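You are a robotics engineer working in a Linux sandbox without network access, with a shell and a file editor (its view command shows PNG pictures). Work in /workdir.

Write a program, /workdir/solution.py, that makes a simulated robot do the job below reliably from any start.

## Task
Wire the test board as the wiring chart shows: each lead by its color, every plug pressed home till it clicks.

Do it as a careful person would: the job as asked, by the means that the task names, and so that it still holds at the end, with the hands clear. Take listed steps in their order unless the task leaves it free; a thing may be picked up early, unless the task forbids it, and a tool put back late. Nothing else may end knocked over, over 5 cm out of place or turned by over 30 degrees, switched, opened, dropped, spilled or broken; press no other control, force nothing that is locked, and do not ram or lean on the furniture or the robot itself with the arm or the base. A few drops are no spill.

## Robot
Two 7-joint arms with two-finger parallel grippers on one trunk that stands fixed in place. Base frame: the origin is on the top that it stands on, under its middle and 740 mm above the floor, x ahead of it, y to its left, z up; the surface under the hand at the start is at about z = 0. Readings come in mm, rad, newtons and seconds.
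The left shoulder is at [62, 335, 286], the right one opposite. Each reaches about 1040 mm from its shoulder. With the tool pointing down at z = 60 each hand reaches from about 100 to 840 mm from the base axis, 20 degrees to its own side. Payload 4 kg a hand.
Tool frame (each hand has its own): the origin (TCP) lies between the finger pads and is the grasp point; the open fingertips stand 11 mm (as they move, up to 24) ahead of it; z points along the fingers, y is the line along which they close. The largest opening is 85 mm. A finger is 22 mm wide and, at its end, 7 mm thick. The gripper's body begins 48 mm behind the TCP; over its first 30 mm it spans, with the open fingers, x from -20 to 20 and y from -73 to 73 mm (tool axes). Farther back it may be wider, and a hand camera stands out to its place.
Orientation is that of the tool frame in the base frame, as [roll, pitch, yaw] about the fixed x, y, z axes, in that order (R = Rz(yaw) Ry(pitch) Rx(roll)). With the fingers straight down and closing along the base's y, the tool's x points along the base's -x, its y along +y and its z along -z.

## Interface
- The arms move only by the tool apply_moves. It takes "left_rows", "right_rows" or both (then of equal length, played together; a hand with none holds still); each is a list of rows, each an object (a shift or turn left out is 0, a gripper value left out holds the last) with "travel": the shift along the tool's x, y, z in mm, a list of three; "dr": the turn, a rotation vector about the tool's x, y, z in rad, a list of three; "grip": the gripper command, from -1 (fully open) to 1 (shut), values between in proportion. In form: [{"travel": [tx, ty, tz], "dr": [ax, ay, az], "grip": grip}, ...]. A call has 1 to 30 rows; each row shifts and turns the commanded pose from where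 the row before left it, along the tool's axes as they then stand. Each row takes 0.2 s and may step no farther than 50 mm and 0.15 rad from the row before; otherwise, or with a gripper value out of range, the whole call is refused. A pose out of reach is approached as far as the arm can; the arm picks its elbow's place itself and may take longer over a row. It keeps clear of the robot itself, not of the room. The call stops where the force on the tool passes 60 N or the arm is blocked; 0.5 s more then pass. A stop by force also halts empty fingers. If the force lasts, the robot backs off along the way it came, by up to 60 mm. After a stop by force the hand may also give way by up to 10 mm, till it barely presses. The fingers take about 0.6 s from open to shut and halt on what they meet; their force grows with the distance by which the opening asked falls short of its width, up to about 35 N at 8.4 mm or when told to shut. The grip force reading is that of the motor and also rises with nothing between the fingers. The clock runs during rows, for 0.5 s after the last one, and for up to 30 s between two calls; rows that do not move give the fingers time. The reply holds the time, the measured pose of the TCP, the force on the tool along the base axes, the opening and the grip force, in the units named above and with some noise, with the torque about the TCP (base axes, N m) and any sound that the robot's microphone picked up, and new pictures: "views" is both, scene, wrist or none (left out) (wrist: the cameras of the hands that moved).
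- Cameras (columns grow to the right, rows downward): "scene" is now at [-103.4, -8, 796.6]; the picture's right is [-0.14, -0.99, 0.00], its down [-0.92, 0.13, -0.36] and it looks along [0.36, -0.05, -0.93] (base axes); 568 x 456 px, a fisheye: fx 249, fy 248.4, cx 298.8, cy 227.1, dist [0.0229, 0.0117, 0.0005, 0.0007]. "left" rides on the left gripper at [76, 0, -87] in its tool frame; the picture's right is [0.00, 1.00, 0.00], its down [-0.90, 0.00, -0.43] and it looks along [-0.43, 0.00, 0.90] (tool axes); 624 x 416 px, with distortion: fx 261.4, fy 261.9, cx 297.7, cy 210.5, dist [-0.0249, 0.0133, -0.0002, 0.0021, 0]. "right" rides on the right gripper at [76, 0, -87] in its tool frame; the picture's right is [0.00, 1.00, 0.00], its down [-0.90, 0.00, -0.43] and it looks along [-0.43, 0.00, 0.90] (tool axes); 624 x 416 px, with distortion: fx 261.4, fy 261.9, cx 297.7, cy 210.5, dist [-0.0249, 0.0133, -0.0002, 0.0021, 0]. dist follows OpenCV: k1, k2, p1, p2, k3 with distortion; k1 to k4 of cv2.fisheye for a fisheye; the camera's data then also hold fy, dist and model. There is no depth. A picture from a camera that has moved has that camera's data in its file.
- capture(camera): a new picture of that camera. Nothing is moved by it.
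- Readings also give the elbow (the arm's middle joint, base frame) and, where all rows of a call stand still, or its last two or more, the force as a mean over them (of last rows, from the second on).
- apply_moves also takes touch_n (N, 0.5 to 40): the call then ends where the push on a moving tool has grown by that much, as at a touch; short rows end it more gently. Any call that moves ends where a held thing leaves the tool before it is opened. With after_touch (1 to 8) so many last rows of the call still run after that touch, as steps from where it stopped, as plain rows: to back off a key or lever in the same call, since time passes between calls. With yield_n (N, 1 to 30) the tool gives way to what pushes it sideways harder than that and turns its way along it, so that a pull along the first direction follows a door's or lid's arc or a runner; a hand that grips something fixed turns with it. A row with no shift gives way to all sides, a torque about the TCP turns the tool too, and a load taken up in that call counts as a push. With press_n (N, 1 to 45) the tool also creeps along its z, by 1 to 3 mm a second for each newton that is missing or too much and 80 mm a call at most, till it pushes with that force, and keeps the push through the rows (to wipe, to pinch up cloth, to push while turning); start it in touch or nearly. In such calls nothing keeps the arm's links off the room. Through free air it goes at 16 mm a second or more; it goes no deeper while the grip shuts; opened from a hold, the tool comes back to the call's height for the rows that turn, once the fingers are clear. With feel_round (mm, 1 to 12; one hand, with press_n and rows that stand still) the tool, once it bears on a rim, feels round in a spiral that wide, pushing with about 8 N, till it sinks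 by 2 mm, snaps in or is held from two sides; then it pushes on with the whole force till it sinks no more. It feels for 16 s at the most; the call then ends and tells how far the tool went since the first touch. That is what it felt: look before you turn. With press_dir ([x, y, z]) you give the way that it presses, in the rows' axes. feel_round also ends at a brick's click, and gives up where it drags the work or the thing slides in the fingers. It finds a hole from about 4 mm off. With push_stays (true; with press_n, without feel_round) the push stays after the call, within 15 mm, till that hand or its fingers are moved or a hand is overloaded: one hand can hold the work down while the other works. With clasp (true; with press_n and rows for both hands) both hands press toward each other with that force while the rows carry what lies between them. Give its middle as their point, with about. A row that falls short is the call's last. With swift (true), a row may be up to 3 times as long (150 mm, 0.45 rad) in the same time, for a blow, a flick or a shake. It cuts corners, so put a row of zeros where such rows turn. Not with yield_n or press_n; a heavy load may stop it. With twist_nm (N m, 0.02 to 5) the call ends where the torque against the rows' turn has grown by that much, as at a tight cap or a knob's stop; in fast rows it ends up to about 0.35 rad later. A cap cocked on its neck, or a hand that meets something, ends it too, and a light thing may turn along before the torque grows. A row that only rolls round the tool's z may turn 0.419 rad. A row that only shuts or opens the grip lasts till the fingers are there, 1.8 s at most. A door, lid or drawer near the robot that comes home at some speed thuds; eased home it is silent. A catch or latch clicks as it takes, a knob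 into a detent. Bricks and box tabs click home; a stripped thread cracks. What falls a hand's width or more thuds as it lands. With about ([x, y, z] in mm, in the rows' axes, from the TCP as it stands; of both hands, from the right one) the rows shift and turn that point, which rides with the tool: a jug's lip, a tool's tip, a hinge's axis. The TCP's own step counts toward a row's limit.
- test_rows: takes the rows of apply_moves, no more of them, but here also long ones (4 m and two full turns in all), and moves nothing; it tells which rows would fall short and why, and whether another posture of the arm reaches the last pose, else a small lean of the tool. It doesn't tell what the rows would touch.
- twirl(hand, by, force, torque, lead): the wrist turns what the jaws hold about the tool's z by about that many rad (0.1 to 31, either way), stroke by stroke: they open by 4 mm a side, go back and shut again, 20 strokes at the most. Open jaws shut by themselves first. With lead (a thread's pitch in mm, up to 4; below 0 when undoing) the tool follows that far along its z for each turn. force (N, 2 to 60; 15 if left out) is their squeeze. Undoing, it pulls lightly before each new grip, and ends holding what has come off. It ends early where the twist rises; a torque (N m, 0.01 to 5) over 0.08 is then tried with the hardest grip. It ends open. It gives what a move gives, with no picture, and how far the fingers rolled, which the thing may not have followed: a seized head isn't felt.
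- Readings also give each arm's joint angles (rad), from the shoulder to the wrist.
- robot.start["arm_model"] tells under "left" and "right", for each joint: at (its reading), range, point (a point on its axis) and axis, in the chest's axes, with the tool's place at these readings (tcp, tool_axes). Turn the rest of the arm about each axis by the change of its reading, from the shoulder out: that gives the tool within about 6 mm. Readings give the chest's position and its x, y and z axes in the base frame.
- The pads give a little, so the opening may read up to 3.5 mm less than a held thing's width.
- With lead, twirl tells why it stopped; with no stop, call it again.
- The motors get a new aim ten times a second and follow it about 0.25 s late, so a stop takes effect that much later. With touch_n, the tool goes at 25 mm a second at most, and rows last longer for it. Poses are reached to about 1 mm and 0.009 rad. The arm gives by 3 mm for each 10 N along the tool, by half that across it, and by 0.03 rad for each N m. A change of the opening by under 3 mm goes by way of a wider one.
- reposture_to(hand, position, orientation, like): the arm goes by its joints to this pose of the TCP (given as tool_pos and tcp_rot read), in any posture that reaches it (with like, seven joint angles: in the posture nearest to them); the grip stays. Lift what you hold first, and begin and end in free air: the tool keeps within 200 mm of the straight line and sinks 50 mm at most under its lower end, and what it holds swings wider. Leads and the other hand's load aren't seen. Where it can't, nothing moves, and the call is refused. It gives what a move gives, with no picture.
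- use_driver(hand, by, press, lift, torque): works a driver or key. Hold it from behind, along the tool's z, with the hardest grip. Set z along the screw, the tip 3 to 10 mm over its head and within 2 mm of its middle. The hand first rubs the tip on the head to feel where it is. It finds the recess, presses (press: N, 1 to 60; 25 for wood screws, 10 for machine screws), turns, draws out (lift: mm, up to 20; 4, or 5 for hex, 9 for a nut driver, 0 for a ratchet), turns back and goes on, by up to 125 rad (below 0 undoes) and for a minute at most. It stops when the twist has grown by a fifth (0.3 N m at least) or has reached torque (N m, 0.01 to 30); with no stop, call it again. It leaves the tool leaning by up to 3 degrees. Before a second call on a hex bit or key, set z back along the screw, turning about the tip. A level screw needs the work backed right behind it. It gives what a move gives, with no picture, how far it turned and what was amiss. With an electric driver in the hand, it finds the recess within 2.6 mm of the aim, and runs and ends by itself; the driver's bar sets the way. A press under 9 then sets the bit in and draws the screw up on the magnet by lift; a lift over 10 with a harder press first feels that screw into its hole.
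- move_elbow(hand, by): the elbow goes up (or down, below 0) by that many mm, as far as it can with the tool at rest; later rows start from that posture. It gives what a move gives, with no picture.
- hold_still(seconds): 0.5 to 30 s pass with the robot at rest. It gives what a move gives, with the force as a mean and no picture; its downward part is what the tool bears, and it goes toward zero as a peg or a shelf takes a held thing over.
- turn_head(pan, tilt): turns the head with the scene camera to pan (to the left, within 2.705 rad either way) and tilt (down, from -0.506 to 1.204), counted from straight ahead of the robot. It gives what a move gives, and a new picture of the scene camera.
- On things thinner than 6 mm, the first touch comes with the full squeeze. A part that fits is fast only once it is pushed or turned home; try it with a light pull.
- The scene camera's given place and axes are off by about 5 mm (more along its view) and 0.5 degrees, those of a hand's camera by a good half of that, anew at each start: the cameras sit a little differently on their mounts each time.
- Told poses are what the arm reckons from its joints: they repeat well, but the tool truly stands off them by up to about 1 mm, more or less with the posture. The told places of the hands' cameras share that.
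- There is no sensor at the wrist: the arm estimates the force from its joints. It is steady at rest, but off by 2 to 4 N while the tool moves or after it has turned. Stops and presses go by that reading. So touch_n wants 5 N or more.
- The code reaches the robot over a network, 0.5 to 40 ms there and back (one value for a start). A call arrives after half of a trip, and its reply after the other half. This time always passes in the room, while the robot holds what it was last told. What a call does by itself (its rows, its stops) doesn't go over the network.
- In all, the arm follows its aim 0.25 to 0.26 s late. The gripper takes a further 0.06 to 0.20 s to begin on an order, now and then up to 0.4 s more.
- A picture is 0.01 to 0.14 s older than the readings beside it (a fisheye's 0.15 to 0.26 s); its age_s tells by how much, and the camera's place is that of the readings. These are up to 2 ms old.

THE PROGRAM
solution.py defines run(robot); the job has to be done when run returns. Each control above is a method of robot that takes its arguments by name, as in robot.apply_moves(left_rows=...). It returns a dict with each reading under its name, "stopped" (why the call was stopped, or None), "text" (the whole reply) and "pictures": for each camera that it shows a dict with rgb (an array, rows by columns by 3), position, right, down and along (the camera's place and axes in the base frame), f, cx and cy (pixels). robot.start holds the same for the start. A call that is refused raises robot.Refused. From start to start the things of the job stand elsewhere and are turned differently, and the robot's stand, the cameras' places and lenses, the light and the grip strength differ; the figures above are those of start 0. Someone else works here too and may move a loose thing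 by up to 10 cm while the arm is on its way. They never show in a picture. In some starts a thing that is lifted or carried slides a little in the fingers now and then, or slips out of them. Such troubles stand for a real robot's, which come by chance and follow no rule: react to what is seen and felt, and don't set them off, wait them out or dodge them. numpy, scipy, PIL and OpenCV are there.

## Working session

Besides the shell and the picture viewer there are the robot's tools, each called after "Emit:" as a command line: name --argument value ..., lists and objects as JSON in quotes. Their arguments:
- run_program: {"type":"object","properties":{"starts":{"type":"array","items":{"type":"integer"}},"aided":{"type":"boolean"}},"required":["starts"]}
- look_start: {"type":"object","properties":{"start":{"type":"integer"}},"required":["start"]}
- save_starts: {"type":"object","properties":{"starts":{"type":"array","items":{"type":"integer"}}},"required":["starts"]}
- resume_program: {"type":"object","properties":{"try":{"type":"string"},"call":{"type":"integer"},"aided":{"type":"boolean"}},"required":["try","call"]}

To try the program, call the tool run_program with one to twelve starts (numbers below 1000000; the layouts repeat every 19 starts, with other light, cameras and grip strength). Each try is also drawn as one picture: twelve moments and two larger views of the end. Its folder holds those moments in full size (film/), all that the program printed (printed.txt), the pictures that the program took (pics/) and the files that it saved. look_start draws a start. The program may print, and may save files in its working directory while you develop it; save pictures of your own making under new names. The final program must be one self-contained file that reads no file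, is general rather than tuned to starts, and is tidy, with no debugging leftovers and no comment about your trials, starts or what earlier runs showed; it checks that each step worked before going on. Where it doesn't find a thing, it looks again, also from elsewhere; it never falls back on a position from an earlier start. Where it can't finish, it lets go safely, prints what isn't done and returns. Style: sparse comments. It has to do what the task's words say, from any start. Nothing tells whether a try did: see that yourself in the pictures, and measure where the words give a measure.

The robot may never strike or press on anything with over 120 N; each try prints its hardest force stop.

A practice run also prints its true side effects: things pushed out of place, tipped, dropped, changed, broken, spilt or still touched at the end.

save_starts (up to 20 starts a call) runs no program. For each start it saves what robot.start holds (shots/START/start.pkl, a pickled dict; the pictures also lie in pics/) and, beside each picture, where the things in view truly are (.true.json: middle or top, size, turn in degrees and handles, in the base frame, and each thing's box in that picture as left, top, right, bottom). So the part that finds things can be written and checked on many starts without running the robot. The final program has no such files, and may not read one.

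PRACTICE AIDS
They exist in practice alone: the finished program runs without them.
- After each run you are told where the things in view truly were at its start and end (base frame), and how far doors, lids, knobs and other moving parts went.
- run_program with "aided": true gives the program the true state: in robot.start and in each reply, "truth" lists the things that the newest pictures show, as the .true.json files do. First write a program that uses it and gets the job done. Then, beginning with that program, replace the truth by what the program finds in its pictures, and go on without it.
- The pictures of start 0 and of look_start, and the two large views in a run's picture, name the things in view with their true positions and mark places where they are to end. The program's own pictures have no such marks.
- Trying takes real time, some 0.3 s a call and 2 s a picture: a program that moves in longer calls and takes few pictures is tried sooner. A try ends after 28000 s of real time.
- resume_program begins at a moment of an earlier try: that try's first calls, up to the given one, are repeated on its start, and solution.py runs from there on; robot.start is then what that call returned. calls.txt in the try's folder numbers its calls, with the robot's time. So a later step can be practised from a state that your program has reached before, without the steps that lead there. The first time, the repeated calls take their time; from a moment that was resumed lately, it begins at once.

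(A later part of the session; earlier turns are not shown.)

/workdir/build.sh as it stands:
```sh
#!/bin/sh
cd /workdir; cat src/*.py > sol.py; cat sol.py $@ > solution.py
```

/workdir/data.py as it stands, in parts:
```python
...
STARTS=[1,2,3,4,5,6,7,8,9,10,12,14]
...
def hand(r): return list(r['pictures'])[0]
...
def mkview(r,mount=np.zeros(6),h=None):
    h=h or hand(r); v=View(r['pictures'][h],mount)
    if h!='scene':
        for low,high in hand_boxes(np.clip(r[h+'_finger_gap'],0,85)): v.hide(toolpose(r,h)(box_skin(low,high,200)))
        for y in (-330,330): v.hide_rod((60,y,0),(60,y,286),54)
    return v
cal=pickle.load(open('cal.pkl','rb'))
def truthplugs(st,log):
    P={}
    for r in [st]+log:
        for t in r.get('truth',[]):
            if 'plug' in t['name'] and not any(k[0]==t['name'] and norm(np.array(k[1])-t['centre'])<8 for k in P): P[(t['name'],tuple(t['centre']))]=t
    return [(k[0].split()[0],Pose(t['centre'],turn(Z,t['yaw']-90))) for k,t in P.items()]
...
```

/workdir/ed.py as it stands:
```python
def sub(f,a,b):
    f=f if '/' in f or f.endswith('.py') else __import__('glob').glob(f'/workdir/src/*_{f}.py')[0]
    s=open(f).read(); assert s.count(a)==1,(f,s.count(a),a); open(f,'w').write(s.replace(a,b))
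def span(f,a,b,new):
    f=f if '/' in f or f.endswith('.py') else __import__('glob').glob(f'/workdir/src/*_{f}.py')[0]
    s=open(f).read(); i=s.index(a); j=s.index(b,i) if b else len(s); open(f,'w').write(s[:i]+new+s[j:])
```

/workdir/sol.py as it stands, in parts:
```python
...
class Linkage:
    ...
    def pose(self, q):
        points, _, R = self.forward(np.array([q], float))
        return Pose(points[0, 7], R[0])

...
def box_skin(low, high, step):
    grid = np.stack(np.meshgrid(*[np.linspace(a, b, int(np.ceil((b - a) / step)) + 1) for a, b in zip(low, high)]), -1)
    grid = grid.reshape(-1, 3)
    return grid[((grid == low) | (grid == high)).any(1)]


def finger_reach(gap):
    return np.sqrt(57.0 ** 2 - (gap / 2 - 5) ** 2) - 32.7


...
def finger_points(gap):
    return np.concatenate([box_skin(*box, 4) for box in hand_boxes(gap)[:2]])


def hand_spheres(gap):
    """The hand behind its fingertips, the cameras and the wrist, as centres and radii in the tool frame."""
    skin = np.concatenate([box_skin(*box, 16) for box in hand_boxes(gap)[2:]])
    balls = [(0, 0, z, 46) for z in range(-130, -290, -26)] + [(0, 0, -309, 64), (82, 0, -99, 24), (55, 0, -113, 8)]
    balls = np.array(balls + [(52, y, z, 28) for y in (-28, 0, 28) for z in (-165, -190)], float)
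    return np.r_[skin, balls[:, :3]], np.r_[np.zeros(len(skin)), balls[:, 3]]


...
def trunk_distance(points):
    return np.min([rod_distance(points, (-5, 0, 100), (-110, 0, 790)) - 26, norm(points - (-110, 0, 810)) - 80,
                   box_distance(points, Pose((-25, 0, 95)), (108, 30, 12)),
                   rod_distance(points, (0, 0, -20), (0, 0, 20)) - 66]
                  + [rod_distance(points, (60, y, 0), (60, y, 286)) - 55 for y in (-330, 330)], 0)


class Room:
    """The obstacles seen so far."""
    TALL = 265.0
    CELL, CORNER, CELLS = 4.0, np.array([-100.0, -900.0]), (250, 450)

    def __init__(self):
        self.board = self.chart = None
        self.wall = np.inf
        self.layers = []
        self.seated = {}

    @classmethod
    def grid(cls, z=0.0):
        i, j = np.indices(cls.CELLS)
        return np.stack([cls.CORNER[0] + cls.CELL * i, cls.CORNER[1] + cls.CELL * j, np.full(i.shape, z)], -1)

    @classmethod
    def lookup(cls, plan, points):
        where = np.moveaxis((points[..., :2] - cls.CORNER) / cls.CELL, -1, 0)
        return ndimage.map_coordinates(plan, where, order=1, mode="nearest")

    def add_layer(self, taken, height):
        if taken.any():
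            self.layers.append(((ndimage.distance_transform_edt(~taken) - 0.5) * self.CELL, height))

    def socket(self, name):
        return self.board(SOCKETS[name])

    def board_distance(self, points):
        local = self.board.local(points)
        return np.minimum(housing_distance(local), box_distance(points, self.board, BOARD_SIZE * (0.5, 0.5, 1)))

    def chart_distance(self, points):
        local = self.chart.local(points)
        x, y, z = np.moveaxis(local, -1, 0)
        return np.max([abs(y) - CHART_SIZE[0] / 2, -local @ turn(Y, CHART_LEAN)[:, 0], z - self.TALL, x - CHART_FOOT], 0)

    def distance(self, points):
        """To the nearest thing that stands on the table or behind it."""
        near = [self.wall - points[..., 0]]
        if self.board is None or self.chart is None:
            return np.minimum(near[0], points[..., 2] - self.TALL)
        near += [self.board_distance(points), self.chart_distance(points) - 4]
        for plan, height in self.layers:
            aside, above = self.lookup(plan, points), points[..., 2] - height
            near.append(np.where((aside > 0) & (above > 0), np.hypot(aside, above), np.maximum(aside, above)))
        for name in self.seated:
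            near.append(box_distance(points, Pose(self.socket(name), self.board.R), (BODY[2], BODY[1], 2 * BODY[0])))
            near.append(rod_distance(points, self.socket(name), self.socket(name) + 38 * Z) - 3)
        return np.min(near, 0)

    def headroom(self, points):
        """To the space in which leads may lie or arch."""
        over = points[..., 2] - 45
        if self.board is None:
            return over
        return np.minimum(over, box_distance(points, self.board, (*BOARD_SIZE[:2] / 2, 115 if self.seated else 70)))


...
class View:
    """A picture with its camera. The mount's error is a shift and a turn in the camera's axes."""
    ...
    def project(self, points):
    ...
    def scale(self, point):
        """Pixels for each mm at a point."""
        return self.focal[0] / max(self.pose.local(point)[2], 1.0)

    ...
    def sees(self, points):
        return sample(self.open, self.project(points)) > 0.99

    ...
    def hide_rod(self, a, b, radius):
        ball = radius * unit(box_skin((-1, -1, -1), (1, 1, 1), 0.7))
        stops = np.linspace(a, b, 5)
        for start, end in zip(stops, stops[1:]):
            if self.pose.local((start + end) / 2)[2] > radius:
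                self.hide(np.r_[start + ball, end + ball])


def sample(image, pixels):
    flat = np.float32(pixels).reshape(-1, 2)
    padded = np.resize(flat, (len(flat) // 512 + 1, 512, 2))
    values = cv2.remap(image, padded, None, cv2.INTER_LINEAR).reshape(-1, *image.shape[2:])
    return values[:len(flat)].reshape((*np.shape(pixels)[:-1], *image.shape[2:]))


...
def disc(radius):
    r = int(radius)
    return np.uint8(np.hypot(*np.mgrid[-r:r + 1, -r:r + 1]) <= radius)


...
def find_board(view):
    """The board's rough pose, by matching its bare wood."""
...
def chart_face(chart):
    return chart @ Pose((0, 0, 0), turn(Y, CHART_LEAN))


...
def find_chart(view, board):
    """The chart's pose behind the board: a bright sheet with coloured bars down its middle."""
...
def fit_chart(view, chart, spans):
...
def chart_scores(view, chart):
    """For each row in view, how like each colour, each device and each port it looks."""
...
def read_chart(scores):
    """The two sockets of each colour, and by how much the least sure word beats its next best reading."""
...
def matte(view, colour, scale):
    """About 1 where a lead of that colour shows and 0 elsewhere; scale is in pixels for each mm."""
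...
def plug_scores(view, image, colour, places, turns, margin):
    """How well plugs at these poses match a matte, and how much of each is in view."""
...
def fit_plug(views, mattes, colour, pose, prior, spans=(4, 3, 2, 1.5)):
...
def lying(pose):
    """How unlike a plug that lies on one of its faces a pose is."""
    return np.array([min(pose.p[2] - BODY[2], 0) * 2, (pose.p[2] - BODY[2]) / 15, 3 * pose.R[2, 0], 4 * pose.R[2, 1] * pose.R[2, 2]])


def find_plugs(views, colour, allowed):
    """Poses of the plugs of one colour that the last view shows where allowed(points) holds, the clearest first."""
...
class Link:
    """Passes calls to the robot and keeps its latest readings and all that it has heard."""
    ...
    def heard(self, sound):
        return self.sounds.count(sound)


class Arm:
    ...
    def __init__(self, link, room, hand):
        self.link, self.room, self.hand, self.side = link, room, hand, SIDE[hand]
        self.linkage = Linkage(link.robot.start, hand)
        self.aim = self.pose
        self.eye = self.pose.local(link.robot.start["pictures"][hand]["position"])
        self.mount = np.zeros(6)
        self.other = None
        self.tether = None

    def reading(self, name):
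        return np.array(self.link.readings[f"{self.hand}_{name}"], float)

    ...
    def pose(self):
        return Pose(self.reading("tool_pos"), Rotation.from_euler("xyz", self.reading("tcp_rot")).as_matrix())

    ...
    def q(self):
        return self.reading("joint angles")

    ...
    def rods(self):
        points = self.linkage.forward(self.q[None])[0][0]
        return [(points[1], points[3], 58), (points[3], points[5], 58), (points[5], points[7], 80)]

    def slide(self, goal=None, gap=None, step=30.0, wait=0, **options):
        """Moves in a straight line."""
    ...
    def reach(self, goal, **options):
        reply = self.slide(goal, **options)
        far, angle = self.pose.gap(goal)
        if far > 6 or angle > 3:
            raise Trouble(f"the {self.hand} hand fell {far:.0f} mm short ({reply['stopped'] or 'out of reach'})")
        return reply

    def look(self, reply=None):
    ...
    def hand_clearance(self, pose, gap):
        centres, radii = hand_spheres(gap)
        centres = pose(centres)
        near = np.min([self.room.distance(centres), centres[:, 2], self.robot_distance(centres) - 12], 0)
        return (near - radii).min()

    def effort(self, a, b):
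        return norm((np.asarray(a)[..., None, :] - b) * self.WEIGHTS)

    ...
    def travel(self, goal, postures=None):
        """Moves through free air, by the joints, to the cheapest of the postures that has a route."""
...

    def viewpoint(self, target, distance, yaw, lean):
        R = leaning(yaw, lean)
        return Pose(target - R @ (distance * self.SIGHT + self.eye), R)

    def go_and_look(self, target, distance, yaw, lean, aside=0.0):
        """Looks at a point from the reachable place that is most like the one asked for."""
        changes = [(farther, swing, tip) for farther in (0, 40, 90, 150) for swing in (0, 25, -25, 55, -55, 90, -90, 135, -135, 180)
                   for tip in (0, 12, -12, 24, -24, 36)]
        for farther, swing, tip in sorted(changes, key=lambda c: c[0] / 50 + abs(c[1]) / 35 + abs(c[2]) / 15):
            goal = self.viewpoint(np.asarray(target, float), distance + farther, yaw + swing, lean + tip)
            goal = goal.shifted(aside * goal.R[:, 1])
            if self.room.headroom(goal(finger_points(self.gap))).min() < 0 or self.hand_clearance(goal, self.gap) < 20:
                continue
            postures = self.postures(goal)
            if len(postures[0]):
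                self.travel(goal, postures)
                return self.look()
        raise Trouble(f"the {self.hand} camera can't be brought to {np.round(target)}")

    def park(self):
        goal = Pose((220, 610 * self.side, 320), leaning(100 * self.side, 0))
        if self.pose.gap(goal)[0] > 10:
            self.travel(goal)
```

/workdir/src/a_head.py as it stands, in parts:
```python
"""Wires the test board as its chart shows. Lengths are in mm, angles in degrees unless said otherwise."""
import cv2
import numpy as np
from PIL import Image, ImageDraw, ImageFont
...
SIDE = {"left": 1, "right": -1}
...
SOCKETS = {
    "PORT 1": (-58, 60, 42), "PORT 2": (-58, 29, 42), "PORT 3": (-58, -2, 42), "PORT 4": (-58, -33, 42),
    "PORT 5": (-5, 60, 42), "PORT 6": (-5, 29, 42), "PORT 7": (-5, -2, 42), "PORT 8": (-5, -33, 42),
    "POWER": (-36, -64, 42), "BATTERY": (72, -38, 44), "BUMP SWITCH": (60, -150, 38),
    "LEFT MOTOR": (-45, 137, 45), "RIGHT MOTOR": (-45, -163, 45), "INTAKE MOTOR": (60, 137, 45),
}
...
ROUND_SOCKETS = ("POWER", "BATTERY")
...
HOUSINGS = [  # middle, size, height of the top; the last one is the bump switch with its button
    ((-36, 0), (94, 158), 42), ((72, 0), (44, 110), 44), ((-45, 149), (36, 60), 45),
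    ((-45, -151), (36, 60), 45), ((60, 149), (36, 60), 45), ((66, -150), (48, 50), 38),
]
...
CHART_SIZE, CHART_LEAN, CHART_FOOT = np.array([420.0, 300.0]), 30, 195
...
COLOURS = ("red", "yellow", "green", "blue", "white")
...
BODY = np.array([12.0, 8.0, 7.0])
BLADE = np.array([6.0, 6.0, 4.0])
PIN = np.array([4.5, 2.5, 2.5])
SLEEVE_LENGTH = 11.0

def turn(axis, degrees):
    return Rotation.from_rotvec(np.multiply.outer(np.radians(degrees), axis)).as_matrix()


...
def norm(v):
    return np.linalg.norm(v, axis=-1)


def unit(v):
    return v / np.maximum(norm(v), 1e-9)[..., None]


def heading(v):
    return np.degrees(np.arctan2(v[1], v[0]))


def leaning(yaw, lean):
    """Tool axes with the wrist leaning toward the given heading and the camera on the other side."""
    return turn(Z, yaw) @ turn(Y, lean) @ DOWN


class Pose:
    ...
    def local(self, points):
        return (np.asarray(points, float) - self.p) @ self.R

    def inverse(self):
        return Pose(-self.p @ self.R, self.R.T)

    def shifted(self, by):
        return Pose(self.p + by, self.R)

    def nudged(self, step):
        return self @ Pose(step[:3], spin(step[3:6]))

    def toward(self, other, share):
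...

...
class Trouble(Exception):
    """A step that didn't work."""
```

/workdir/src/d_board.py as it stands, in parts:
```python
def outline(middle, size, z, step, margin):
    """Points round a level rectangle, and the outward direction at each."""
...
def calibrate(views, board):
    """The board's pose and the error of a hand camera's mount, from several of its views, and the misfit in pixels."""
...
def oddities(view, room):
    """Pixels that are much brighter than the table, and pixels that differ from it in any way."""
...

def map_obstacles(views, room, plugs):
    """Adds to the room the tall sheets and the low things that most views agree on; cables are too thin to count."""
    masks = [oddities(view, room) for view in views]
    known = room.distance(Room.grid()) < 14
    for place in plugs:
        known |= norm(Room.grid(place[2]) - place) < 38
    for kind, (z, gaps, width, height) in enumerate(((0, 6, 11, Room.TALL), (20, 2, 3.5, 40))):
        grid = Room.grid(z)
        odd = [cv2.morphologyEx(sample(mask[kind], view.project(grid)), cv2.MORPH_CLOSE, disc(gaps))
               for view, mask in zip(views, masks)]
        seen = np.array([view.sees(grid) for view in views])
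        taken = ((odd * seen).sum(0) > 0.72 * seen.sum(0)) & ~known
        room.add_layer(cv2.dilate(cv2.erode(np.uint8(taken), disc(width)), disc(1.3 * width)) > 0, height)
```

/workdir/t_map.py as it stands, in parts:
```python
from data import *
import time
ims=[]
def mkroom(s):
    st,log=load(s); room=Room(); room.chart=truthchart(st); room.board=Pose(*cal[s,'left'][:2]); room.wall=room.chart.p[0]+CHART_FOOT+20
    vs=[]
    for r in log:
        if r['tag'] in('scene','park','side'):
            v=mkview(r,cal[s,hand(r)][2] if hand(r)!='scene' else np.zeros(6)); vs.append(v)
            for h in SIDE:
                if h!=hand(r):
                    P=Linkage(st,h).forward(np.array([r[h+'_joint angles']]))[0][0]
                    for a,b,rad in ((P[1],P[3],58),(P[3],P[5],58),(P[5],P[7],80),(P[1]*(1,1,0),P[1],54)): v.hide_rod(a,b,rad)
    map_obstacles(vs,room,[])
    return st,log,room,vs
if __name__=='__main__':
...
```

View /workdir/v/a.png

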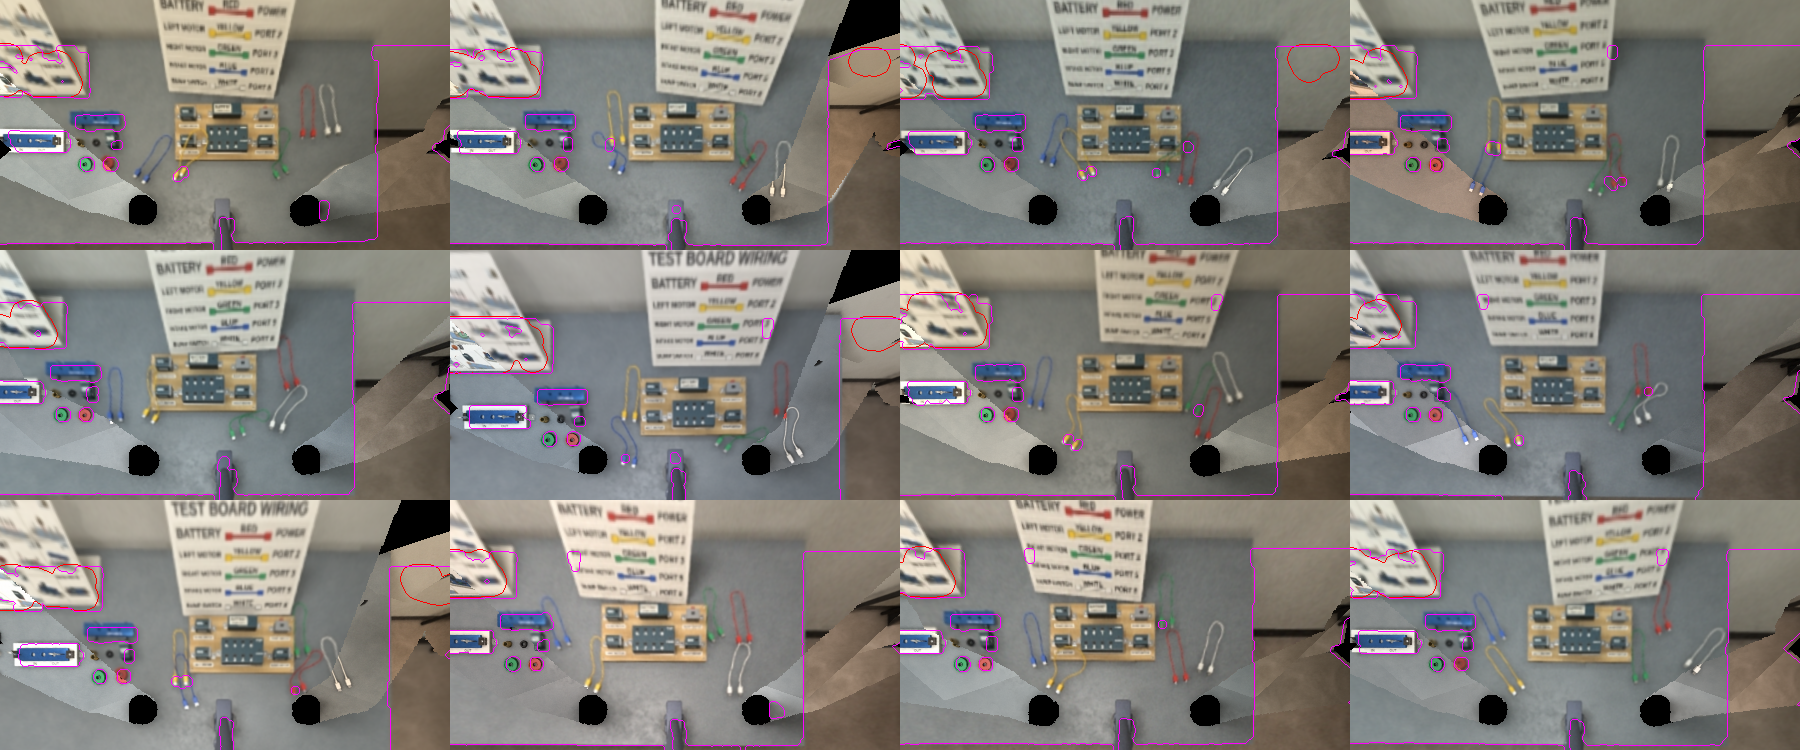

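```bash
cd /workdir && python - <<'E'
from ed import *
span('board','def map_obstacles(',None,'''def map_obstacles(views, room):
    """Enters the tall sheets and the low things that most views agree on; cables are too thin to count."""
    def footprint(kind, z, gaps, width):
        grid = Room.grid(z)
        odd = [cv2.morphologyEx(sample(mask[kind], view.project(grid)), cv2.MORPH_CLOSE, disc(gaps))
               for view, mask in zip(views, masks)]
        seen = np.array([view.sees(grid) for view in views])
        taken = ((odd * seen).sum(0) > 0.72 * seen.sum(0)) & (room.distance(Room.grid()) > 14)
        taken = cv2.dilate(cv2.erode(np.uint8(taken), disc(width)), disc(1.4 * width))
        return np.minimum(cv2.distanceTransform(1 - taken, cv2.DIST_L2, 5), 1e3) * Room.CELL - Room.CELL / 2

    masks = [oddities(view, room) for view in views]
    room.tall, room.low = footprint(0, 0, 6, 11), footprint(1, 20, 1, 3.5)
''')
sub('kin','''        self.layers = []
''','''        self.tall = self.low = np.full(self.CELLS, 1e3)
''')
sub('kin','TALL = 265.0','TALL, LOW = 265.0, 40.0')
span('kin','    @classmethod\n    def lookup','    def socket(','''    @classmethod
    def plan_distance(cls, plan, height, points):
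        where = np.moveaxis((points[..., :2] - cls.CORNER) / cls.CELL, -1, 0)
        aside, above = ndimage.map_coordinates(plan, where, order=1, mode="nearest"), points[..., 2] - height
        return np.where((aside > 0) & (above > 0), np.hypot(aside, above), np.maximum(aside, above))

    def clutter_distance(self, points):
        return self.plan_distance(self.low, self.LOW, points)

''')
span('kin','        near += [self.board_distance(points)','        for name in self.seated','''        near += [self.board_distance(points), self.chart_distance(points) - 4, self.plan_distance(self.tall, self.TALL, points)]
''')
span('arm','    def viewpoint(',None,'''    def viewpoint(self, target, distance, yaw, lean):
        R = leaning(yaw, lean)
        return Pose(target - R @ (distance * self.SIGHT + self.eye), R)

    def look_from(self, wishes):
        """Takes a picture from the best of these poses, each with a cost, that is easy to get to."""
        options = []
        for cost, goal in sorted(wishes, key=lambda wish: wish[0]):
            if len(options) > 2 and cost > min(option[0] for option in options):
                break
            if self.room.headroom(goal(finger_points(self.gap))).min() > 0 and self.hand_clearance(goal, self.gap) > 20:
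                postures = self.postures(goal)
                if len(postures[0]):
                    options.append((cost + 0.6 * (self.effort(self.q, postures[0]) + postures[1]).min(), goal, postures))
        for _, goal, postures in sorted(options, key=lambda option: option[0])[:3]:
            with suppress(Trouble):
                self.travel(goal, postures)
                return self.look()
        raise Trouble(f"the {self.hand} camera can't get a view")

    def look_along(self, target, distance, yaw, lean):
        return self.look_from([(farther / 40 + abs(swing) / 25 + abs(tip) / 12,
                                self.viewpoint(np.asarray(target, float), distance + farther, yaw + swing, lean + tip))
                               for farther in (0, 50, 120) for swing in range(-160, 181, 20) for tip in (0, 12, -12, 24)])

    def look_at(self, target, distance, earlier=()):
        """Looks down at a point, from another direction than the earlier views did."""
        wishes = []
        for farther, yaw, lean in product((0, 50, 120), range(0, 360, 20), (-12, 12, 36)):
            goal = self.viewpoint(target, distance + farther, yaw, lean)
            back = unit(goal(self.eye) - target)
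            sameness = max([0] + [1 - norm(back - unit(view.pose.p - target)) / 0.6 for view in earlier])
            sight = target + np.outer(np.arange(20, distance, 12), back)
            hidden = np.minimum(self.room.distance(sight), trunk_distance(sight)).min() < 12
            wishes.append((farther / 60 + 4 * sameness + 3 * hidden, goal))
        return self.look_from(wishes)

    def rise(self, height):
        """Goes straight up, as far as there is room."""
        for z in np.arange(height, self.aim.p[2] + 5, -15):
            goal = Pose((*self.aim.p[:2], z), self.aim.R)
            if len(self.postures(goal)[0]) and self.hand_clearance(goal, self.gap) > 0:
                self.slide(goal, step=18)
                return

    def park(self):
        goal = Pose((220, 610 * self.side, 320), leaning(125 * self.side, 0))
        if self.pose.gap(goal)[0] > 10:
            self.travel(goal)
''')
sub('arm','''        self.other = None
''','''        self.board = self.other = self.hold = None
''')
sub('head','import cv2\n','from contextlib import suppress\nfrom itertools import product\n\nimport cv2\n')
E
cat > src/f_plan.py <<'E'


# ---------------------------------------------------------------- planning a plug's way

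class Hold:
    """A plug between the fingers: its middle and the point it swivels about in the tool frame, its slant from the tool's z."""
    STRAIGHT = 8.0

    def __init__(self, colour, middle, slant, pivot, wide=True):
        self.colour, self.middle, self.slant, self.pivot, self.wide = colour, middle, slant, pivot, wide
        self.pose = Pose(middle, turn(Y, slant) @ [[0, 0, 1], [0, -1, 0], [1, 0, 0]])
        self.prong = PIN if colour == ROUND_LEAD else BLADE if wide else BLADE[[0, 2, 1]]
        self.tip = self.pose((BODY[0] + 2 * self.prong[0]) * X)

    def swivelled(self, slant):
        middle = self.pivot + turn(Y, slant - self.slant) @ (self.middle - self.pivot)
        return Hold(self.colour, middle, slant, self.pivot, self.wide)

    def straightened(self):
        return self.swivelled(np.copysign(self.STRAIGHT, self.slant))

    def upright_at(self, point, yaw):
        R = leaning(yaw, -self.slant)
        return Pose(point - R @ self.tip, R)


def grip_frames(plug):
    """The plug's frame with y nearly level and z up, and whether y is then its wider side."""
    for across, wide in ((plug.R[:, 1], True), (plug.R[:, 2], False)):
        if abs(across[2]) < 0.8:
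            flat = plug.p[2] < BODY[2] + 3 and abs(plug.R[2, 0]) < 0.25
            along = unit(plug.R[:, 0] * (1, 1, not flat))
            across = across * (1, 1, 0.6 * (abs(across[2]) > 0.4))
            up = unit(np.cross(along, across))
            up *= np.sign(up[2])
            yield Pose((*plug.p[:2], BODY[2] if flat else plug.p[2]), np.c_[along, np.cross(up, along), up]), wide


def grasp(frame, colour, lean, facing, height, wide):
    """The tool's pose on a plug, leaning over its cable, and the hold that gives. Facing -1 has the camera underneath."""
    R = turn(Y, -lean) @ np.diag([facing, -facing, -1.0])
    tool = Pose(np.array([-15 + 0.28 * lean, 0, height - BODY[2]]) - R @ (-11 * facing, 0, finger_reach(16)), R)
    side = tool.local(box_skin(-BODY * (1, 0, 1), BODY * (1, 0, 1), 1))
    pivot = side[(abs(side[:, 0]) < 11) & (side[:, 2] < finger_reach(16))].mean(0)
    return frame @ tool, Hold(colour, tool.inverse().p, facing * (90 - lean), pivot, wide)


def lead_cover(views, colour, plug):
    """A function that tells how surely points lie in a lead, other than in the plug itself."""
    layers = []
    for view in views:
        own = np.zeros(view.open.shape, np.uint8)
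        for low, high in (((-13.5, -9.3, -8.3), (13.5, 9.3, 8.3)), ((-30, -5, -5), (0, 5, 5)), ((0, -8, -6), (26, 8, 6))):
            cv2.fillConvexPoly(own, cv2.convexHull(np.int32(view.project(plug(box_skin(low, high, 99))).round())), 1)
        own = cv2.dilate(own, disc(1))
        layers.append([(matte(view, c, view.scale(plug.p)) > 0.4) * np.float32(1 - own * (c in (colour, "white"))) for c in COLOURS])

    def cover(points):
        seen = np.array([view.sees(points) for view in views])
        votes = np.array([[sample(image, view.project(points)) for image in images] for view, images in zip(views, layers)])
        return np.where(seen[:, None], votes, 1).min(0).max(0) * seen.any(0)
    return cover


def socket_yaws(room, name, hold):
    turns = range(0, 360, 30) if name in ROUND_SOCKETS else (0, 180) if hold.wide else (90, 270)
    return heading(room.board.R[:, 0]) + np.array(turns)


def insertions(arm, name, hold):
    """Ways to stand a held plug in a socket: the yaw, and the postures above it with their costs."""
    for yaw in socket_yaws(arm.room, name, hold):
        home = hold.upright_at(arm.board(SOCKETS[name]) - 2 * hold.prong[0] * Z, yaw)
        room = min(arm.hand_clearance(home, 22), arm.room.distance(home(finger_points(22))).min())
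        options, costs = arm.postures(home.shifted(SOCKET_HOVER * Z), home)
        if room > -1 and len(options):
            yield yaw, options, costs + max(0, 6 - room) / 3


def stations(arm, hold):
    """Ways to straighten a plug: its prong rests against a housing while the hand turns round it. Gives poses and a cost."""
    way = np.sign(hold.slant)
    corner = hold.tip + way * hold.prong[2] * hold.pose.R[:, 2]
    for middle, size, top in HOUSINGS[:-1]:
        for point, outward in zip(*outline(middle, np.array(size, float), top - 12, 25, 16)):
            point, yaw = arm.board(point), heading(way * arm.board.R @ outward)
            first, last = (leaning(yaw, way * 32 - h.slant) for h in (hold, hold.straightened()))
            first = Pose(point - first @ corner, first)
            last = Pose(first(hold.pivot) - last @ hold.pivot, last)
            back = 7 * arm.board.R @ outward
            poses = [first.shifted(back + 80 * Z), first.shifted(back), first, last, last.shifted(back), last.shifted(back + 80 * Z)]
            body = np.r_[poses[1](hold.pose(box_skin(-BODY, BODY, 8))), poses[1](finger_points(16)), poses[4](finger_points(16))]
            if arm.room.distance(body).min() > 4 and min(arm.hand_clearance(pose, 16) for pose in poses[1:5]) > 8:
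                crowding = sum(max(0, 1 - norm(arm.room.socket(name) - point) / 110) for name in arm.room.seated)
                yield poses, 2 * crowding


def chain(arm, before, after):
    """For each of the postures before, the cost of going on to the cheapest of the postures after."""
    options, costs = after
    return (arm.effort(before, options) + costs).min(-1)


def goals(arm, name, hold):
    ways = list(insertions(arm, name, hold))
    if not ways:
        raise Trouble(f"the {arm.hand} hand can't stand the plug in {name}")
    return np.concatenate([way[1] for way in ways]), np.concatenate([way[2] for way in ways])


def plan_grasp(arm, colour, plug, views, name):
    """The cheapest way to take a plug for a socket: its cost, style, opening and postures; or None."""
    cover, plans = lead_cover(views, colour, plug), []
    for (frame, wide), facing in product(grip_frames(plug), (1, -1)):
        try:
            onward = goals(arm, name, grasp(frame, colour, 45, facing, 1, wide)[1].straightened())
        except Trouble:
            onward = None
        for lean, height in product((54, 46, 38, 30, 22, 10, 0), (1.3, 5)):
            tool, _ = grasp(frame, colour, lean, facing, height, wide)
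            options, costs = arm.postures(tool.shifted(GRASP_HOVER * Z), tool)
            for gap in (32, 25) if len(options) else ():
                fingers = tool(np.r_[finger_points(gap), finger_points(18)])
                centres, radii = hand_spheres(gap)
                room = min(arm.hand_clearance(tool, gap) - 3, arm.room.distance(fingers).min())
                if room < 0 or arm.hand_clearance(tool.shifted(GRASP_HOVER * Z), gap) < 8 or fingers[:, 2].min() < -0.5:
                    continue
                clutter = (arm.room.clutter_distance(tool(centres)) - radii).min()
                blocked = min(cover(np.r_[fingers, fingers + 6 * Z]).sum() / 4, 6)
                cost = (abs(lean - 48) / 20 + (facing < 0) + (height > 2) + 0.6 * (gap < 30) + max(0, 5 - room) / 4
                        + np.clip(4 - clutter, 0, 8) / 6 + blocked)
                ahead = costs + (8 if onward is None else chain(arm, options, onward))
                plans.append((cost + (0.2 * arm.effort(arm.q, options) + ahead).min(), blocked,
                              (lean, facing, height, wide), gap, (options, 3 * ahead)))
    return min(plans, key=lambda plan: plan[0], default=None)
E
cat > src/g_job.py <<'E'


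# ---------------------------------------------------------------- the job

class Job:
    def __init__(self, robot):
        self.link, self.room = Link(robot), Room()
        self.left, self.right = self.arms = [Arm(self.link, self.room, hand) for hand in SIDE]
        self.left.other, self.right.other = self.right, self.left
        self.wiring = {}
        self.sightings = {colour: [] for colour in COLOURS}

    def overview(self, pan=0.0, tilt=1.0):
        view = View(self.link.call("turn_head", pan=pan, tilt=tilt)["pictures"]["scene"])
        for rod in self.left.rods() + self.right.rods() + [((60, y, 0), (60, y, 286), 54) for y in (-330, 330)]:
            view.hide_rod(*rod)
        return view

    def survey(self):
        room = self.room
        for arm in self.arms:
            x, y, z = arm.pose.p
            arm.slide(Pose((min(x, 400), y, max(z, 345)), arm.pose.R), gap=32)
            arm.park()
        for pan, tilt in ((0.0, 1.0), (0.4, 0.8), (-0.4, 0.8)):
            scene = self.overview(pan, tilt)
            board = find_board(scene)
            chart = board and find_chart(scene, board)
            if chart:
                break
        else:
            raise Trouble("the board and its chart aren't to be seen")
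        room.board, room.chart, room.wall = board, chart, chart.p[0] + CHART_FOOT
        views = [scene]
        for arm in self.arms[::-1]:
            s = arm.side
            wide = [arm.look(), arm.look_along((250, 400 * s, 0), 400, 60 * s, 10),
                    arm.look_along(board((30, 320 * s, 0)), 400, 40 * s, 0), arm.look_along((210, 150 * s, 0), 360, 0, 10)]
            close = [arm.look_along(board((-20, 40 * s, 30)), distance, yaw * s, lean)
                     for distance, yaw, lean in ((300, 10, 10), (260, 0, -12), (250, 90, 20), (260, 170, 10))]
            arm.board, arm.mount, misfit = calibrate(close, board)
            if misfit > 1.5:
                raise Trouble("the board doesn't look as expected")
            for view in wide:
                view.pose = view.told.nudged(arm.mount)
            views += wide
            if arm is self.left:
                room.board = self.left.board.toward(self.right.board, 0.5)
                room.chart = room.board @ board.inverse() @ chart
                self.study_chart(arm)
            else:
                arm.park()
        map_obstacles(views, room)
        for colour in COLOURS:
            self.sight(colour, views[2:5] + views[6:])
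        debug("survey", self)

    def study_chart(self, arm):
        scores = []
        for count, (y, z) in enumerate(((0, 170), (-40, 70), (-70, 180), (-110, 50), (60, 130))):
            view = arm.look_along(chart_face(self.room.chart)((0, y, z)), 270, 180, 44)
            self.room.chart = fit_chart(view, self.room.chart, (12, 8, 4, 2))
            scores.append(chart_scores(view, self.room.chart))
            wiring, margin = read_chart(scores)
            if count and margin > 0.04:
                self.wiring = wiring
                return
        raise Trouble("the chart can't be read")

    def loose(self, points):
        return (self.room.distance(points) > 2) & (trunk_distance(points) > 0) & (norm(points - self.room.board.p) < 720)

    def sight(self, colour, views):
        """Notes where plugs of a colour seem to lie, the likeliest first."""
        found = [(score, pose.p) for view in views for score, pose in find_plugs([view], colour, self.loose)]
        found = [(score - 0.3 * (self.room.clutter_distance(p[None])[0] < 0) - p[2] / 150, p) for score, p in found]
        places = []
        for _, place in sorted(found, key=lambda f: -sum(max(score, 0) ** 3 for score, p in found if norm(p - f[1]) < 25)):
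            if all(norm(place - other) > 25 for other in places):
                places.append(place)
        self.sightings[colour] = places[:4]

    def open_sockets(self, colour):
        return [name for name in self.wiring[colour] if name not in self.room.seated]

    def arm_for(self, place):
        return self.left if place[1] > self.room.board.p[1] / 2 else self.right

    def inspect(self, arm, colour, place):
        """Plugs near a place, and the views that show them."""
        views = [arm.look_at(place, 250)]
        rough = [pose for score, pose in find_plugs(views, colour, lambda p: self.loose(p) & (norm(p - place) < 200))]
        if not rough:
            return [], views
        if norm(rough[0].p - place) > 70:
            place = rough[0].p
        views.append(arm.look_at(place, 210, views))
        plugs = find_plugs(views, colour, lambda p: self.loose(p) & (norm(p - place) < 120))
        debug("inspect", self, arm, colour, plugs)
        return [pose for score, pose in plugs if score > max(0.45, 0.72 * plugs[0][0])][:len(self.open_sockets(colour))], views

    def locate(self, colour):
        for searched in (False, True):
            for place in self.sightings[colour]:
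                arm = self.arm_for(place)
                arm.other.park()
                plugs, views = self.inspect(arm, colour, place)
                if plugs:
                    others = [p for p in self.sightings[colour] if all(norm(p - plug.p) > 25 for plug in plugs)]
                    self.sightings[colour] = [plug.p for plug in plugs] + others
                    return arm, plugs, views
            if not searched:
                self.search(colour)
        raise Trouble(f"no loose {colour} plug is to be seen")

    def search(self, colour):
        views = []
        for arm in self.arms:
            arm.other.park()
            for x, y in ((-170, 380), (30, 340), (-190, 120), (0, 90)):
                with suppress(Trouble):
                    views.append(arm.look_at(self.room.board((x, y * arm.side, 0)), 360))
        self.sight(colour, views)

    def pick(self, colour, choosy):
        arm, plugs, views = self.locate(colour)
        name = min(self.open_sockets(colour), key=lambda name: norm(self.room.socket(name) - plugs[0].p))
        for arm in (arm, arm.other):
            plans = [(plan, plug) for plug in plugs if (plan := plan_grasp(arm, colour, plug, views, name))]
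            if plans:
                break
        else:
            raise Trouble(f"no hand can get at the {colour} plug")
        debug("plans", self, arm, name, plans)
        (_, blocked, style, gap, postures), plug = min(plans, key=lambda p: p[0][0] + norm(p[1].p - self.room.socket(name)) / 40)
        if choosy and blocked > 2:
            raise Trouble(f"another lead lies in the way of the {colour} plug")

        def aim():
            frames = {wide: frame for frame, wide in grip_frames(plug)}
            if style[3] not in frames:
                raise Trouble(f"the {colour} plug lies otherwise than it seemed")
            return grasp(frames[style[3]], colour, *style)

        arm.other.park()
        arm.slide(gap=gap)
        arm.travel(aim()[0].shifted(GRASP_HOVER * Z), postures)
        views.append(arm.look())
        mattes = [matte(view, colour, view.scale(plug.p)) for view in views]
        plug = fit_plug(views, mattes, colour, plug, lying)
        (score,), _ = plug_scores(views[-1], mattes[-1], colour, plug.p[None], plug.R[None], 1.8)
        debug("hover", self, arm, colour, plug, score)
        if score < 0.4:
            raise Trouble(f"the {colour} plug is no longer where it was")
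        tool, hold = aim()
        arm.reach(tool.shifted(20 * Z))
        arm.slide(tool, step=5, touch_n=12)
        if arm.pose.gap(tool)[0] > 4:
            raise Trouble(f"the fingers met something above the {colour} plug")
        arm.slide(gap=0, wait=4)
        if not 12.5 < arm.gap < 17.5:
            raise Trouble(f"the fingers closed to {arm.gap:.1f} mm, which is no plug's width")
        arm.hold = Hold(colour, hold.middle, hold.slant, hold.pivot, arm.gap > 15.1)
        self.sightings[colour].sort(key=lambda place: norm(place - plug.p) < 15)
        ends = [self.room.socket(name) for name in self.wiring[colour] if name in self.room.seated]
        arm.tether = (ends + self.sightings[colour])[0]
        arm.rise(tool.p[2] + 65)
        debug("held", self, arm)
        return arm, name

    def straighten(self, arm, name):
        hold = arm.hold
        onward, plans = goals(arm, name, hold.straightened()), []
        for poses, cost in stations(arm, hold):
            options, costs = arm.postures(poses[0], poses[2], poses[3], poses[5])
            if len(options):
                costs = costs + chain(arm, options, onward)
                detour = norm(arm.pose.p - poses[2].p) + norm(poses[2].p - self.room.socket(name))
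                plans.append((cost + detour / 120 + (arm.effort(arm.q, options) + costs).min(), poses, (options, costs)))
        if not plans:
            raise Trouble("there is no place to straighten the plug")
        _, poses, postures = min(plans, key=lambda plan: plan[0])
        arm.travel(poses[0], postures)
        debug("station", self, arm, poses)
        arm.reach(poses[1].shifted(25 * Z))
        arm.reach(poses[1], step=5, touch_n=10)
        arm.reach(poses[2], gap=arm.gap - 3.3, wait=2)
        for share in (0.25, 0.5, 0.75, 1):
            R = poses[2].toward(poses[3], share).R
            debug("pivot", self, arm, arm.reach(Pose(poses[2](hold.pivot) - R @ hold.pivot, R)))
        arm.slide(gap=0, wait=2)
        arm.hold = hold.straightened()
        arm.reach(poses[4])
        arm.reach(poses[5], step=20)
        debug("held", self, arm)

    def insert(self, arm, name):
        hold, socket = arm.hold, arm.board(SOCKETS[name])
        ways = list(insertions(arm, name, hold))
        if not ways:
            raise Trouble(f"the {arm.hand} hand can't stand the plug in {name}")
        yaw, *postures = min(ways, key=lambda way: chain(arm, arm.q, way[1:]))
        mouth = hold.upright_at(socket, yaw)
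        home = mouth.shifted(-2 * hold.prong[0] * Z)
        arm.travel(home.shifted(SOCKET_HOVER * Z), postures)
        arm.reach(mouth.shifted(12 * Z), step=20)
        debug("held", self, arm)
        clicks = self.link.heard("snap")
        down = (-Z @ home.R).tolist()
        debug("push", self, arm, home, arm.slide(home.shifted(-3 * Z), step=2.5, touch_n=7))
        if self.link.heard("snap") == clicks:
            debug("push", self, arm, home, arm.slide(wait=4, press_n=20, press_dir=down, feel_round=4))
        if self.link.heard("snap") == clicks:
            for angle in (4, -8, 12, -16, 8):
                tip = arm.aim(hold.tip)
                R = arm.aim.R @ turn(Y, angle)
                debug("push", self, arm, home, arm.slide(Pose(tip - R @ hold.tip, R), step=0.4, press_n=20, press_dir=down))
                if self.link.heard("snap") > clicks:
                    break
        if self.link.heard("snap") == clicks:
            raise Trouble(f"the {hold.colour} plug didn't click into {name}")
        debug("push", self, arm, home, arm.slide(wait=2, press_n=18, press_dir=down))
        self.room.seated[name] = hold.colour
        arm.hold = arm.tether = None
        arm.slide(gap=23, wait=2)
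        arm.rise(165)
        debug("seated", self, arm)

    def let_go(self, arm):
        arm.rise(150)
        if arm.hold:
            spot = self.room.board((-170, 150 * arm.side, 50))
            with suppress(Trouble):
                arm.travel(Pose(spot + 60 * Z, leaning(0, 35)))
                arm.slide(Pose(spot, arm.aim.R))
            arm.hold = arm.tether = None
        arm.slide(gap=32, wait=2)
        arm.rise(150)

    def wire(self):
        setbacks = dict.fromkeys(self.wiring, 0)
        while pending := [colour for colour in self.wiring if self.open_sockets(colour) and setbacks[colour] < 3]:
            colour = min(pending, key=lambda c: (setbacks[c] + len(self.open_sockets(c)), -sum(SOCKETS[n][0] for n in self.wiring[c])))
            try:
                arm, name = self.pick(colour, not setbacks[colour])
                self.straighten(arm, name)
                self.insert(arm, name)
            except Trouble as trouble:
                print(f"{colour} lead: {trouble}")
                setbacks[colour] += 1
                for arm in self.arms:
                    self.let_go(arm)


def run(robot):
    job = Job(robot)
    try:
        job.survey()
        job.wire()
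    except Trouble as trouble:
        print(f"Stopped: {trouble}")
    for arm in job.arms:
        with suppress(Trouble):
            arm.park()
    debug("end", job)
E
cat >> src/a_head.py <<'E'
E
python - <<'E'
from ed import *
sub('head','SLEEVE_LENGTH = 11.0','''ROUND_LEAD = "red"

GRASP_HOVER, SOCKET_HOVER = 55.0, 90.0''')
E
cat > dbg.py <<'E'


import pickle,time,traceback
np.set_printoptions(precision=1,suppress=True,linewidth=200)
LOG=[]
def _truth(job,colour,near):
    c=[t for t in job.link.readings.get('truth',[]) if t['name']==colour+' plug']
    return min(c,key=lambda t:norm(near-t['centre'])) if c else None
def debug(what,job,*a):
    T=f"[{job.link.readings['clock']:.0f} #{NCALL[0]}]"
    def tag(**k): LOG[-1].update(tag=what,seated=dict(job.room.seated),**k)
    if what=='survey':
        print(T,job.wiring,[(x.board.p,x.mount) for x in job.arms]); print({c:np.round(v).tolist() for c,v in job.sightings.items()})
        tag(cal={x.hand:(x.board.p,x.board.R,x.mount) for x in job.arms},chart=(job.room.chart.p,job.room.chart.R),tall=job.room.tall,low=job.room.low)
    elif what=='inspect':
        arm,colour,plugs=a; tag(colour=colour,plugs=[(s,p.p,p.R) for s,p in plugs])
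        print(T,'inspect',colour,[f'{s:.2f} {p.p} h{heading(-p.R[:,0]):.0f} {p.R[2]}' for s,p in plugs])
    elif what=='plans':
        arm,name,plans=a; print(T,' plans',arm.hand,name,[f'{p[0]:.1f} b{p[1]:.1f} {p[2]} {p[3]}' for p,_ in plans])
    elif what=='hover':
        arm,colour,p,s=a; t=_truth(job,colour,p.p); tag(colour=colour,plugs=[(s,p.p,p.R)])
        print(T,f' hover {s:.2f} {p.p} h{heading(-p.R[:,0]):.0f} {p.R[2]}',t and (t['centre'],t['yaw']+90,t['tilt']))
    elif what=='held':
        arm=a[0]; h=arm.hold
        if len(a)==1: arm.look()
        t=_truth(job,h.colour,arm.pose.p); P=arm.pose@h.pose
        tag(hold=(h.colour,h.middle,h.slant,h.pivot,h.wide))
        print(T,f' held gap {arm.gap:.1f} {h.middle} {h.slant:.1f} tilt {np.degrees(np.arccos(-P.R[2,0])):.0f}',*a[1:],'true' if t else '',*((arm.pose.local(t['centre']),t['tilt'],t['yaw']) if t else ()))
    elif what=='station':
        arm,poses=a; print(T,' station',arm.board.local(poses[2].p),round(heading(-poses[2].R[:,0])))
    elif what=='pivot':
        arm,r=a; print('   ',arm.reading('wrist_force'),arm.reading('grip_force'),end='')
    elif what=='push':
        arm,home,r=a; print(T,'  push',arm.pose(arm.hold.tip)-home(arm.hold.tip),arm.reading('wrist_force'),r.get('heard'),(r['stopped'] or '')[:60])
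    elif what=='seated':
        a[0].look(); tag(); print(T,'SEATED',list(job.room.seated.items())[-1])
    elif what=='end':
        job.overview(); tag(); print(T,'END',len(job.room.seated),'cpu',round(time.process_time()),job.link.sounds.split())
    else: print(T,what,*a)
NCALL=[0]
_call=Link.call
def call(self,c,**a):
    r=_call(self,c,**a); NCALL[0]+=1
    if r.get('pictures'): LOG.append(dict(r,tag='',n=NCALL[0]))
    if (r['stopped'] and not {'touch_n','press_n'}&set(a)) or 'leant' in r['text'] or 'out of reach' in r['text'] or r.get('heard') not in (None,'snap'):
        print(f"!! [{r['clock']:.0f} #{NCALL[0]}]",c,r['stopped'],r.get('heard'),[l[:200] for l in r['text'].split('\n') if 'leant' in l or 'reach' in l])
    return r
Link.call=call
_run=run
def run(robot):
    try: _run(robot)
    except Exception: traceback.print_exc(file=__import__('sys').stdout)
    pickle.dump((dict(robot.start),LOG),open('log.pkl','wb'))
    print(' '*2000)
E
./build.sh dbg.py
cat > t_plan.py <<'E'
from data import *
from t_map import mkroom
import time
class Rb: pass
for s in STARTS:
    st,log,room,vs=mkroom(s); rb=Rb(); rb.start=st; job=Job(rb); job.room.__dict__.update(room.__dict__); room=job.room
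    job.link.readings.update(log[0])
    for a in job.arms: a.board=room.board
    W=dict(blue=('INTAKE MOTOR','PORT 5'),white=('BUMP SWITCH','PORT 8'),red=('POWER','BATTERY'),yellow=('LEFT MOTOR','PORT 2'),green=('RIGHT MOTOR','PORT 3'))
    out=[];t=time.process_time()
    for c in W:
        for P,name in zip([P for k,P in truthplugs(st,log) if k==c],W[c]):
            arm=job.arm_for(P.p)
            views=[mkview(r,cal[s,hand(r)][2]) for r in log if r['tag']==c]
            P=fit_plug(views,[matte(v,c,1.3) for v in views],c,P,lambda Q:np.r_[lying(Q)*5,Q.p[2]-7])
            p=plan_grasp(arm,c,P,views,name)
            if p is None: out.append(c[0]+':NONE'); continue
            hold=grasp(next(grip_frames(P))[0],c,*p[2])[1]
            n=sum(len(arm.postures(q[0],q[2],q[3],q[5])[0])>0 for q,_ in stations(arm,hold))
            out.append(f'{c[0]}:{p[0]:.1f}/b{p[1]:.1f}/{p[2][0]*p[2][1]}/{p[2][2]:.0f}/{p[3]}/s{n}/i{len(list(insertions(arm,name,hold.straightened())))}')
            room.seated[name]=c
    print(s,*out,round(time.process_time()-t))
E
python t_plan.py
```

```text
Traceback (most recent call last):
  File "/workdir/t_plan.py", line 6, in <module>
    st,log,room,vs=mkroom(s); rb=Rb(); rb.start=st; job=Job(rb); job.room.__dict__.update(room.__dict__); room=job.room
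                   ~~~~~~^^^
  File "/workdir/t_map.py", line 14, in mkroom
    map_obstacles(vs,room,[])
    ~~~~~~~~~~~~~^^^^^^^^^^^^
TypeError: map_obstacles() takes 2 positional arguments but 3 were given
```

```bash
cd /workdir && sed -i 's/map_obstacles(vs,room,\[\])/map_obstacles(vs,room)/; s/CHART_FOOT+20/CHART_FOOT/' t_map.py && python t_plan.py
```

```text
1 b:7.2/b6.0/46/1/32/s61/i2 b:7.4/b6.0/46/1/32/s53/i2 w:7.9/b6.0/46/1/32/s47/i2 w:8.4/b6.0/46/1/32/s47/i2 r:7.6/b6.0/46/1/32/s43/i12 r:7.5/b6.0/46/1/32/s39/i12 y:4.4/b1.1/22/1/32/s12/i2 y:9.4/b6.0/22/1/32/s9/i2 g:8.3/b6.0/38/1/32/s18/i2 g:9.4/b6.0/30/1/32/s5/i2 16
2 b:2.9/b0.1/30/5/32/s55/i2 b:3.1/b0.1/30/5/32/s47/i2 w:8.1/b6.0/46/1/32/s46/i2 w:8.2/b6.0/46/1/32/s46/i2 r:7.6/b6.0/46/1/32/s43/i12 r:7.6/b6.0/46/1/32/s39/i12 y:7.7/b6.0/46/1/32/s36/i2 y:8.9/b6.0/46/1/25/s31/i2 g:8.9/b6.0/38/1/32/s18/i2 g:9.4/b6.0/38/1/32/s15/i2 16
3 b:2.9/b0.7/54/1/25/s61/i2 b:3.5/b1.1/54/1/25/s59/i2 w:7.4/b6.0/46/1/32/s47/i2 w:8.0/b6.0/46/1/32/s47/i2 r:7.2/b6.0/46/1/32/s43/i12 r:7.2/b6.0/46/1/32/s39/i12 y:8.4/b6.0/46/1/32/s37/i2 y:9.1/b6.0/30/1/32/s23/i2 g:7.7/b3.6/38/5/25/s17/i2 g:10.2/b6.0/22/1/32/s1/i2 16
4 b:7.1/b6.0/46/1/32/s56/i2 b:7.4/b6.0/46/1/32/s51/i2 w:7.5/b6.0/46/1/32/s44/i2 w:8.0/b6.0/46/1/32/s44/i2 r:8.2/b6.0/46/1/32/s40/i12 r:8.1/b6.0/46/1/32/s36/i12 y:8.5/b6.0/46/1/32/s35/i2 y:NONE g:7.7/b6.0/38/1/32/s21/i2 g:8.9/b6.0/46/1/32/s20/i2 14
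5 b:3.4/b1.1/38/1/25/s41/i2 b:6.9/b5.3/46/1/32/s45/i2 w:7.2/b6.0/46/1/32/s38/i2 w:7.7/b6.0/46/1/32/s38/i2 r:7.6/b6.0/38/1/32/s30/i12 r:7.6/b6.0/38/1/32/s26/i12 y:10.0/b6.0/38/1/32/s21/i2 y:8.9/b6.0/22/1/32/s4/i2 g:6.0/b2.8/38/5/25/s14/i2 g:8.3/b6.0/46/1/32/s15/i2 15
6 b:5.9/b1.8/46/5/25/s40/i2 b:8.5/b6.0/46/1/32/s32/i2 w:NONE w:3.5/b0.0/54/1/32/s40/i2 r:8.7/b6.0/38/1/32/s27/i8 r:7.4/b6.0/46/1/32/s27/i12 y:7.9/b6.0/46/1/32/s23/i2 y:NONE g:NONE g:NONE 9
7 b:3.4/b0.5/38/1/32/s61/i2 b:2.6/b0.9/46/1/32/s53/i2 w:7.6/b6.0/46/1/32/s47/i2 w:8.1/b6.0/46/1/32/s47/i2 r:7.2/b6.0/46/1/32/s43/i12 r:7.3/b6.0/46/1/32/s39/i12 y:8.4/b6.0/46/1/32/s37/i2 y:8.3/b6.0/46/1/32/s32/i2 g:9.7/b6.0/46/1/25/s29/i2 g:8.8/b6.0/46/1/32/s24/i2 16
8 b:3.6/b1.5/46/1/25/s55/i2 b:6.2/b3.9/46/1/25/s50/i2 w:7.2/b6.0/46/1/32/s42/i2 w:7.6/b6.0/46/1/32/s42/i2 r:7.3/b6.0/46/1/32/s39/i12 r:7.3/b6.0/46/1/32/s35/i12 y:10.1/b6.0/46/1/32/s34/i1 y:8.5/b6.0/46/1/32/s30/i2 g:7.5/b6.0/46/1/32/s28/i2 g:8.9/b6.0/46/1/32/s20/i2 16
9 b:8.1/b6.0/46/1/32/s42/i2 b:8.1/b6.0/46/1/32/s37/i2 w:7.3/b3.5/46/5/25/s31/i2 w:8.1/b6.0/46/1/32/s31/i2 r:8.1/b6.0/46/1/32/s27/i12 r:7.2/b6.0/46/1/32/s26/i12 y:8.5/b6.0/46/1/32/s25/i2 y:8.6/b6.0/46/1/32/s17/i2 g:NONE g:9.4/b6.0/38/1/32/s9/i2 13
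10 b:1.9/b0.0/46/1/32/s51/i2 b:1.8/b0.0/46/1/32/s46/i2 w:7.2/b6.0/46/1/32/s37/i2 w:7.6/b6.0/46/1/32/s37/i2 r:7.3/b6.0/46/1/32/s35/i12 r:7.3/b6.0/46/1/32/s31/i12 y:8.1/b6.0/46/1/32/s30/i2 y:7.5/b6.0/46/1/32/s26/i2 g:NONE g:9.5/b6.0/30/1/32/s11/i2 15
12 b:7.2/b6.0/46/1/32/s50/i2 b:8.6/b6.0/38/1/32/s42/i2 w:7.5/b6.0/46/1/32/s38/i2 w:8.0/b6.0/46/1/32/s38/i2 r:7.1/b6.0/46/1/32/s36/i12 r:7.3/b6.0/46/1/32/s32/i12 y:8.4/b6.0/46/1/32/s29/i2 y:7.6/b6.0/46/1/32/s25/i2 g:9.2/b6.0/22/1/32/s6/i2 g:9.3/b6.0/38/1/32/s9/i2 15
14 b:1.7/b0.2/46/1/32/s53/i2 b:2.3/b0.6/46/1/32/s48/i2 w:7.6/b6.0/46/1/32/s42/i2 w:8.1/b6.0/46/1/32/s42/i2 r:8.0/b6.0/38/1/32/s33/i12 r:8.0/b6.0/38/1/32/s29/i12 y:NONE y:8.1/b6.0/46/1/32/s32/i2 g:8.1/b6.0/46/1/32/s32/i2 g:8.7/b6.0/46/1/32/s27/i2 15
```

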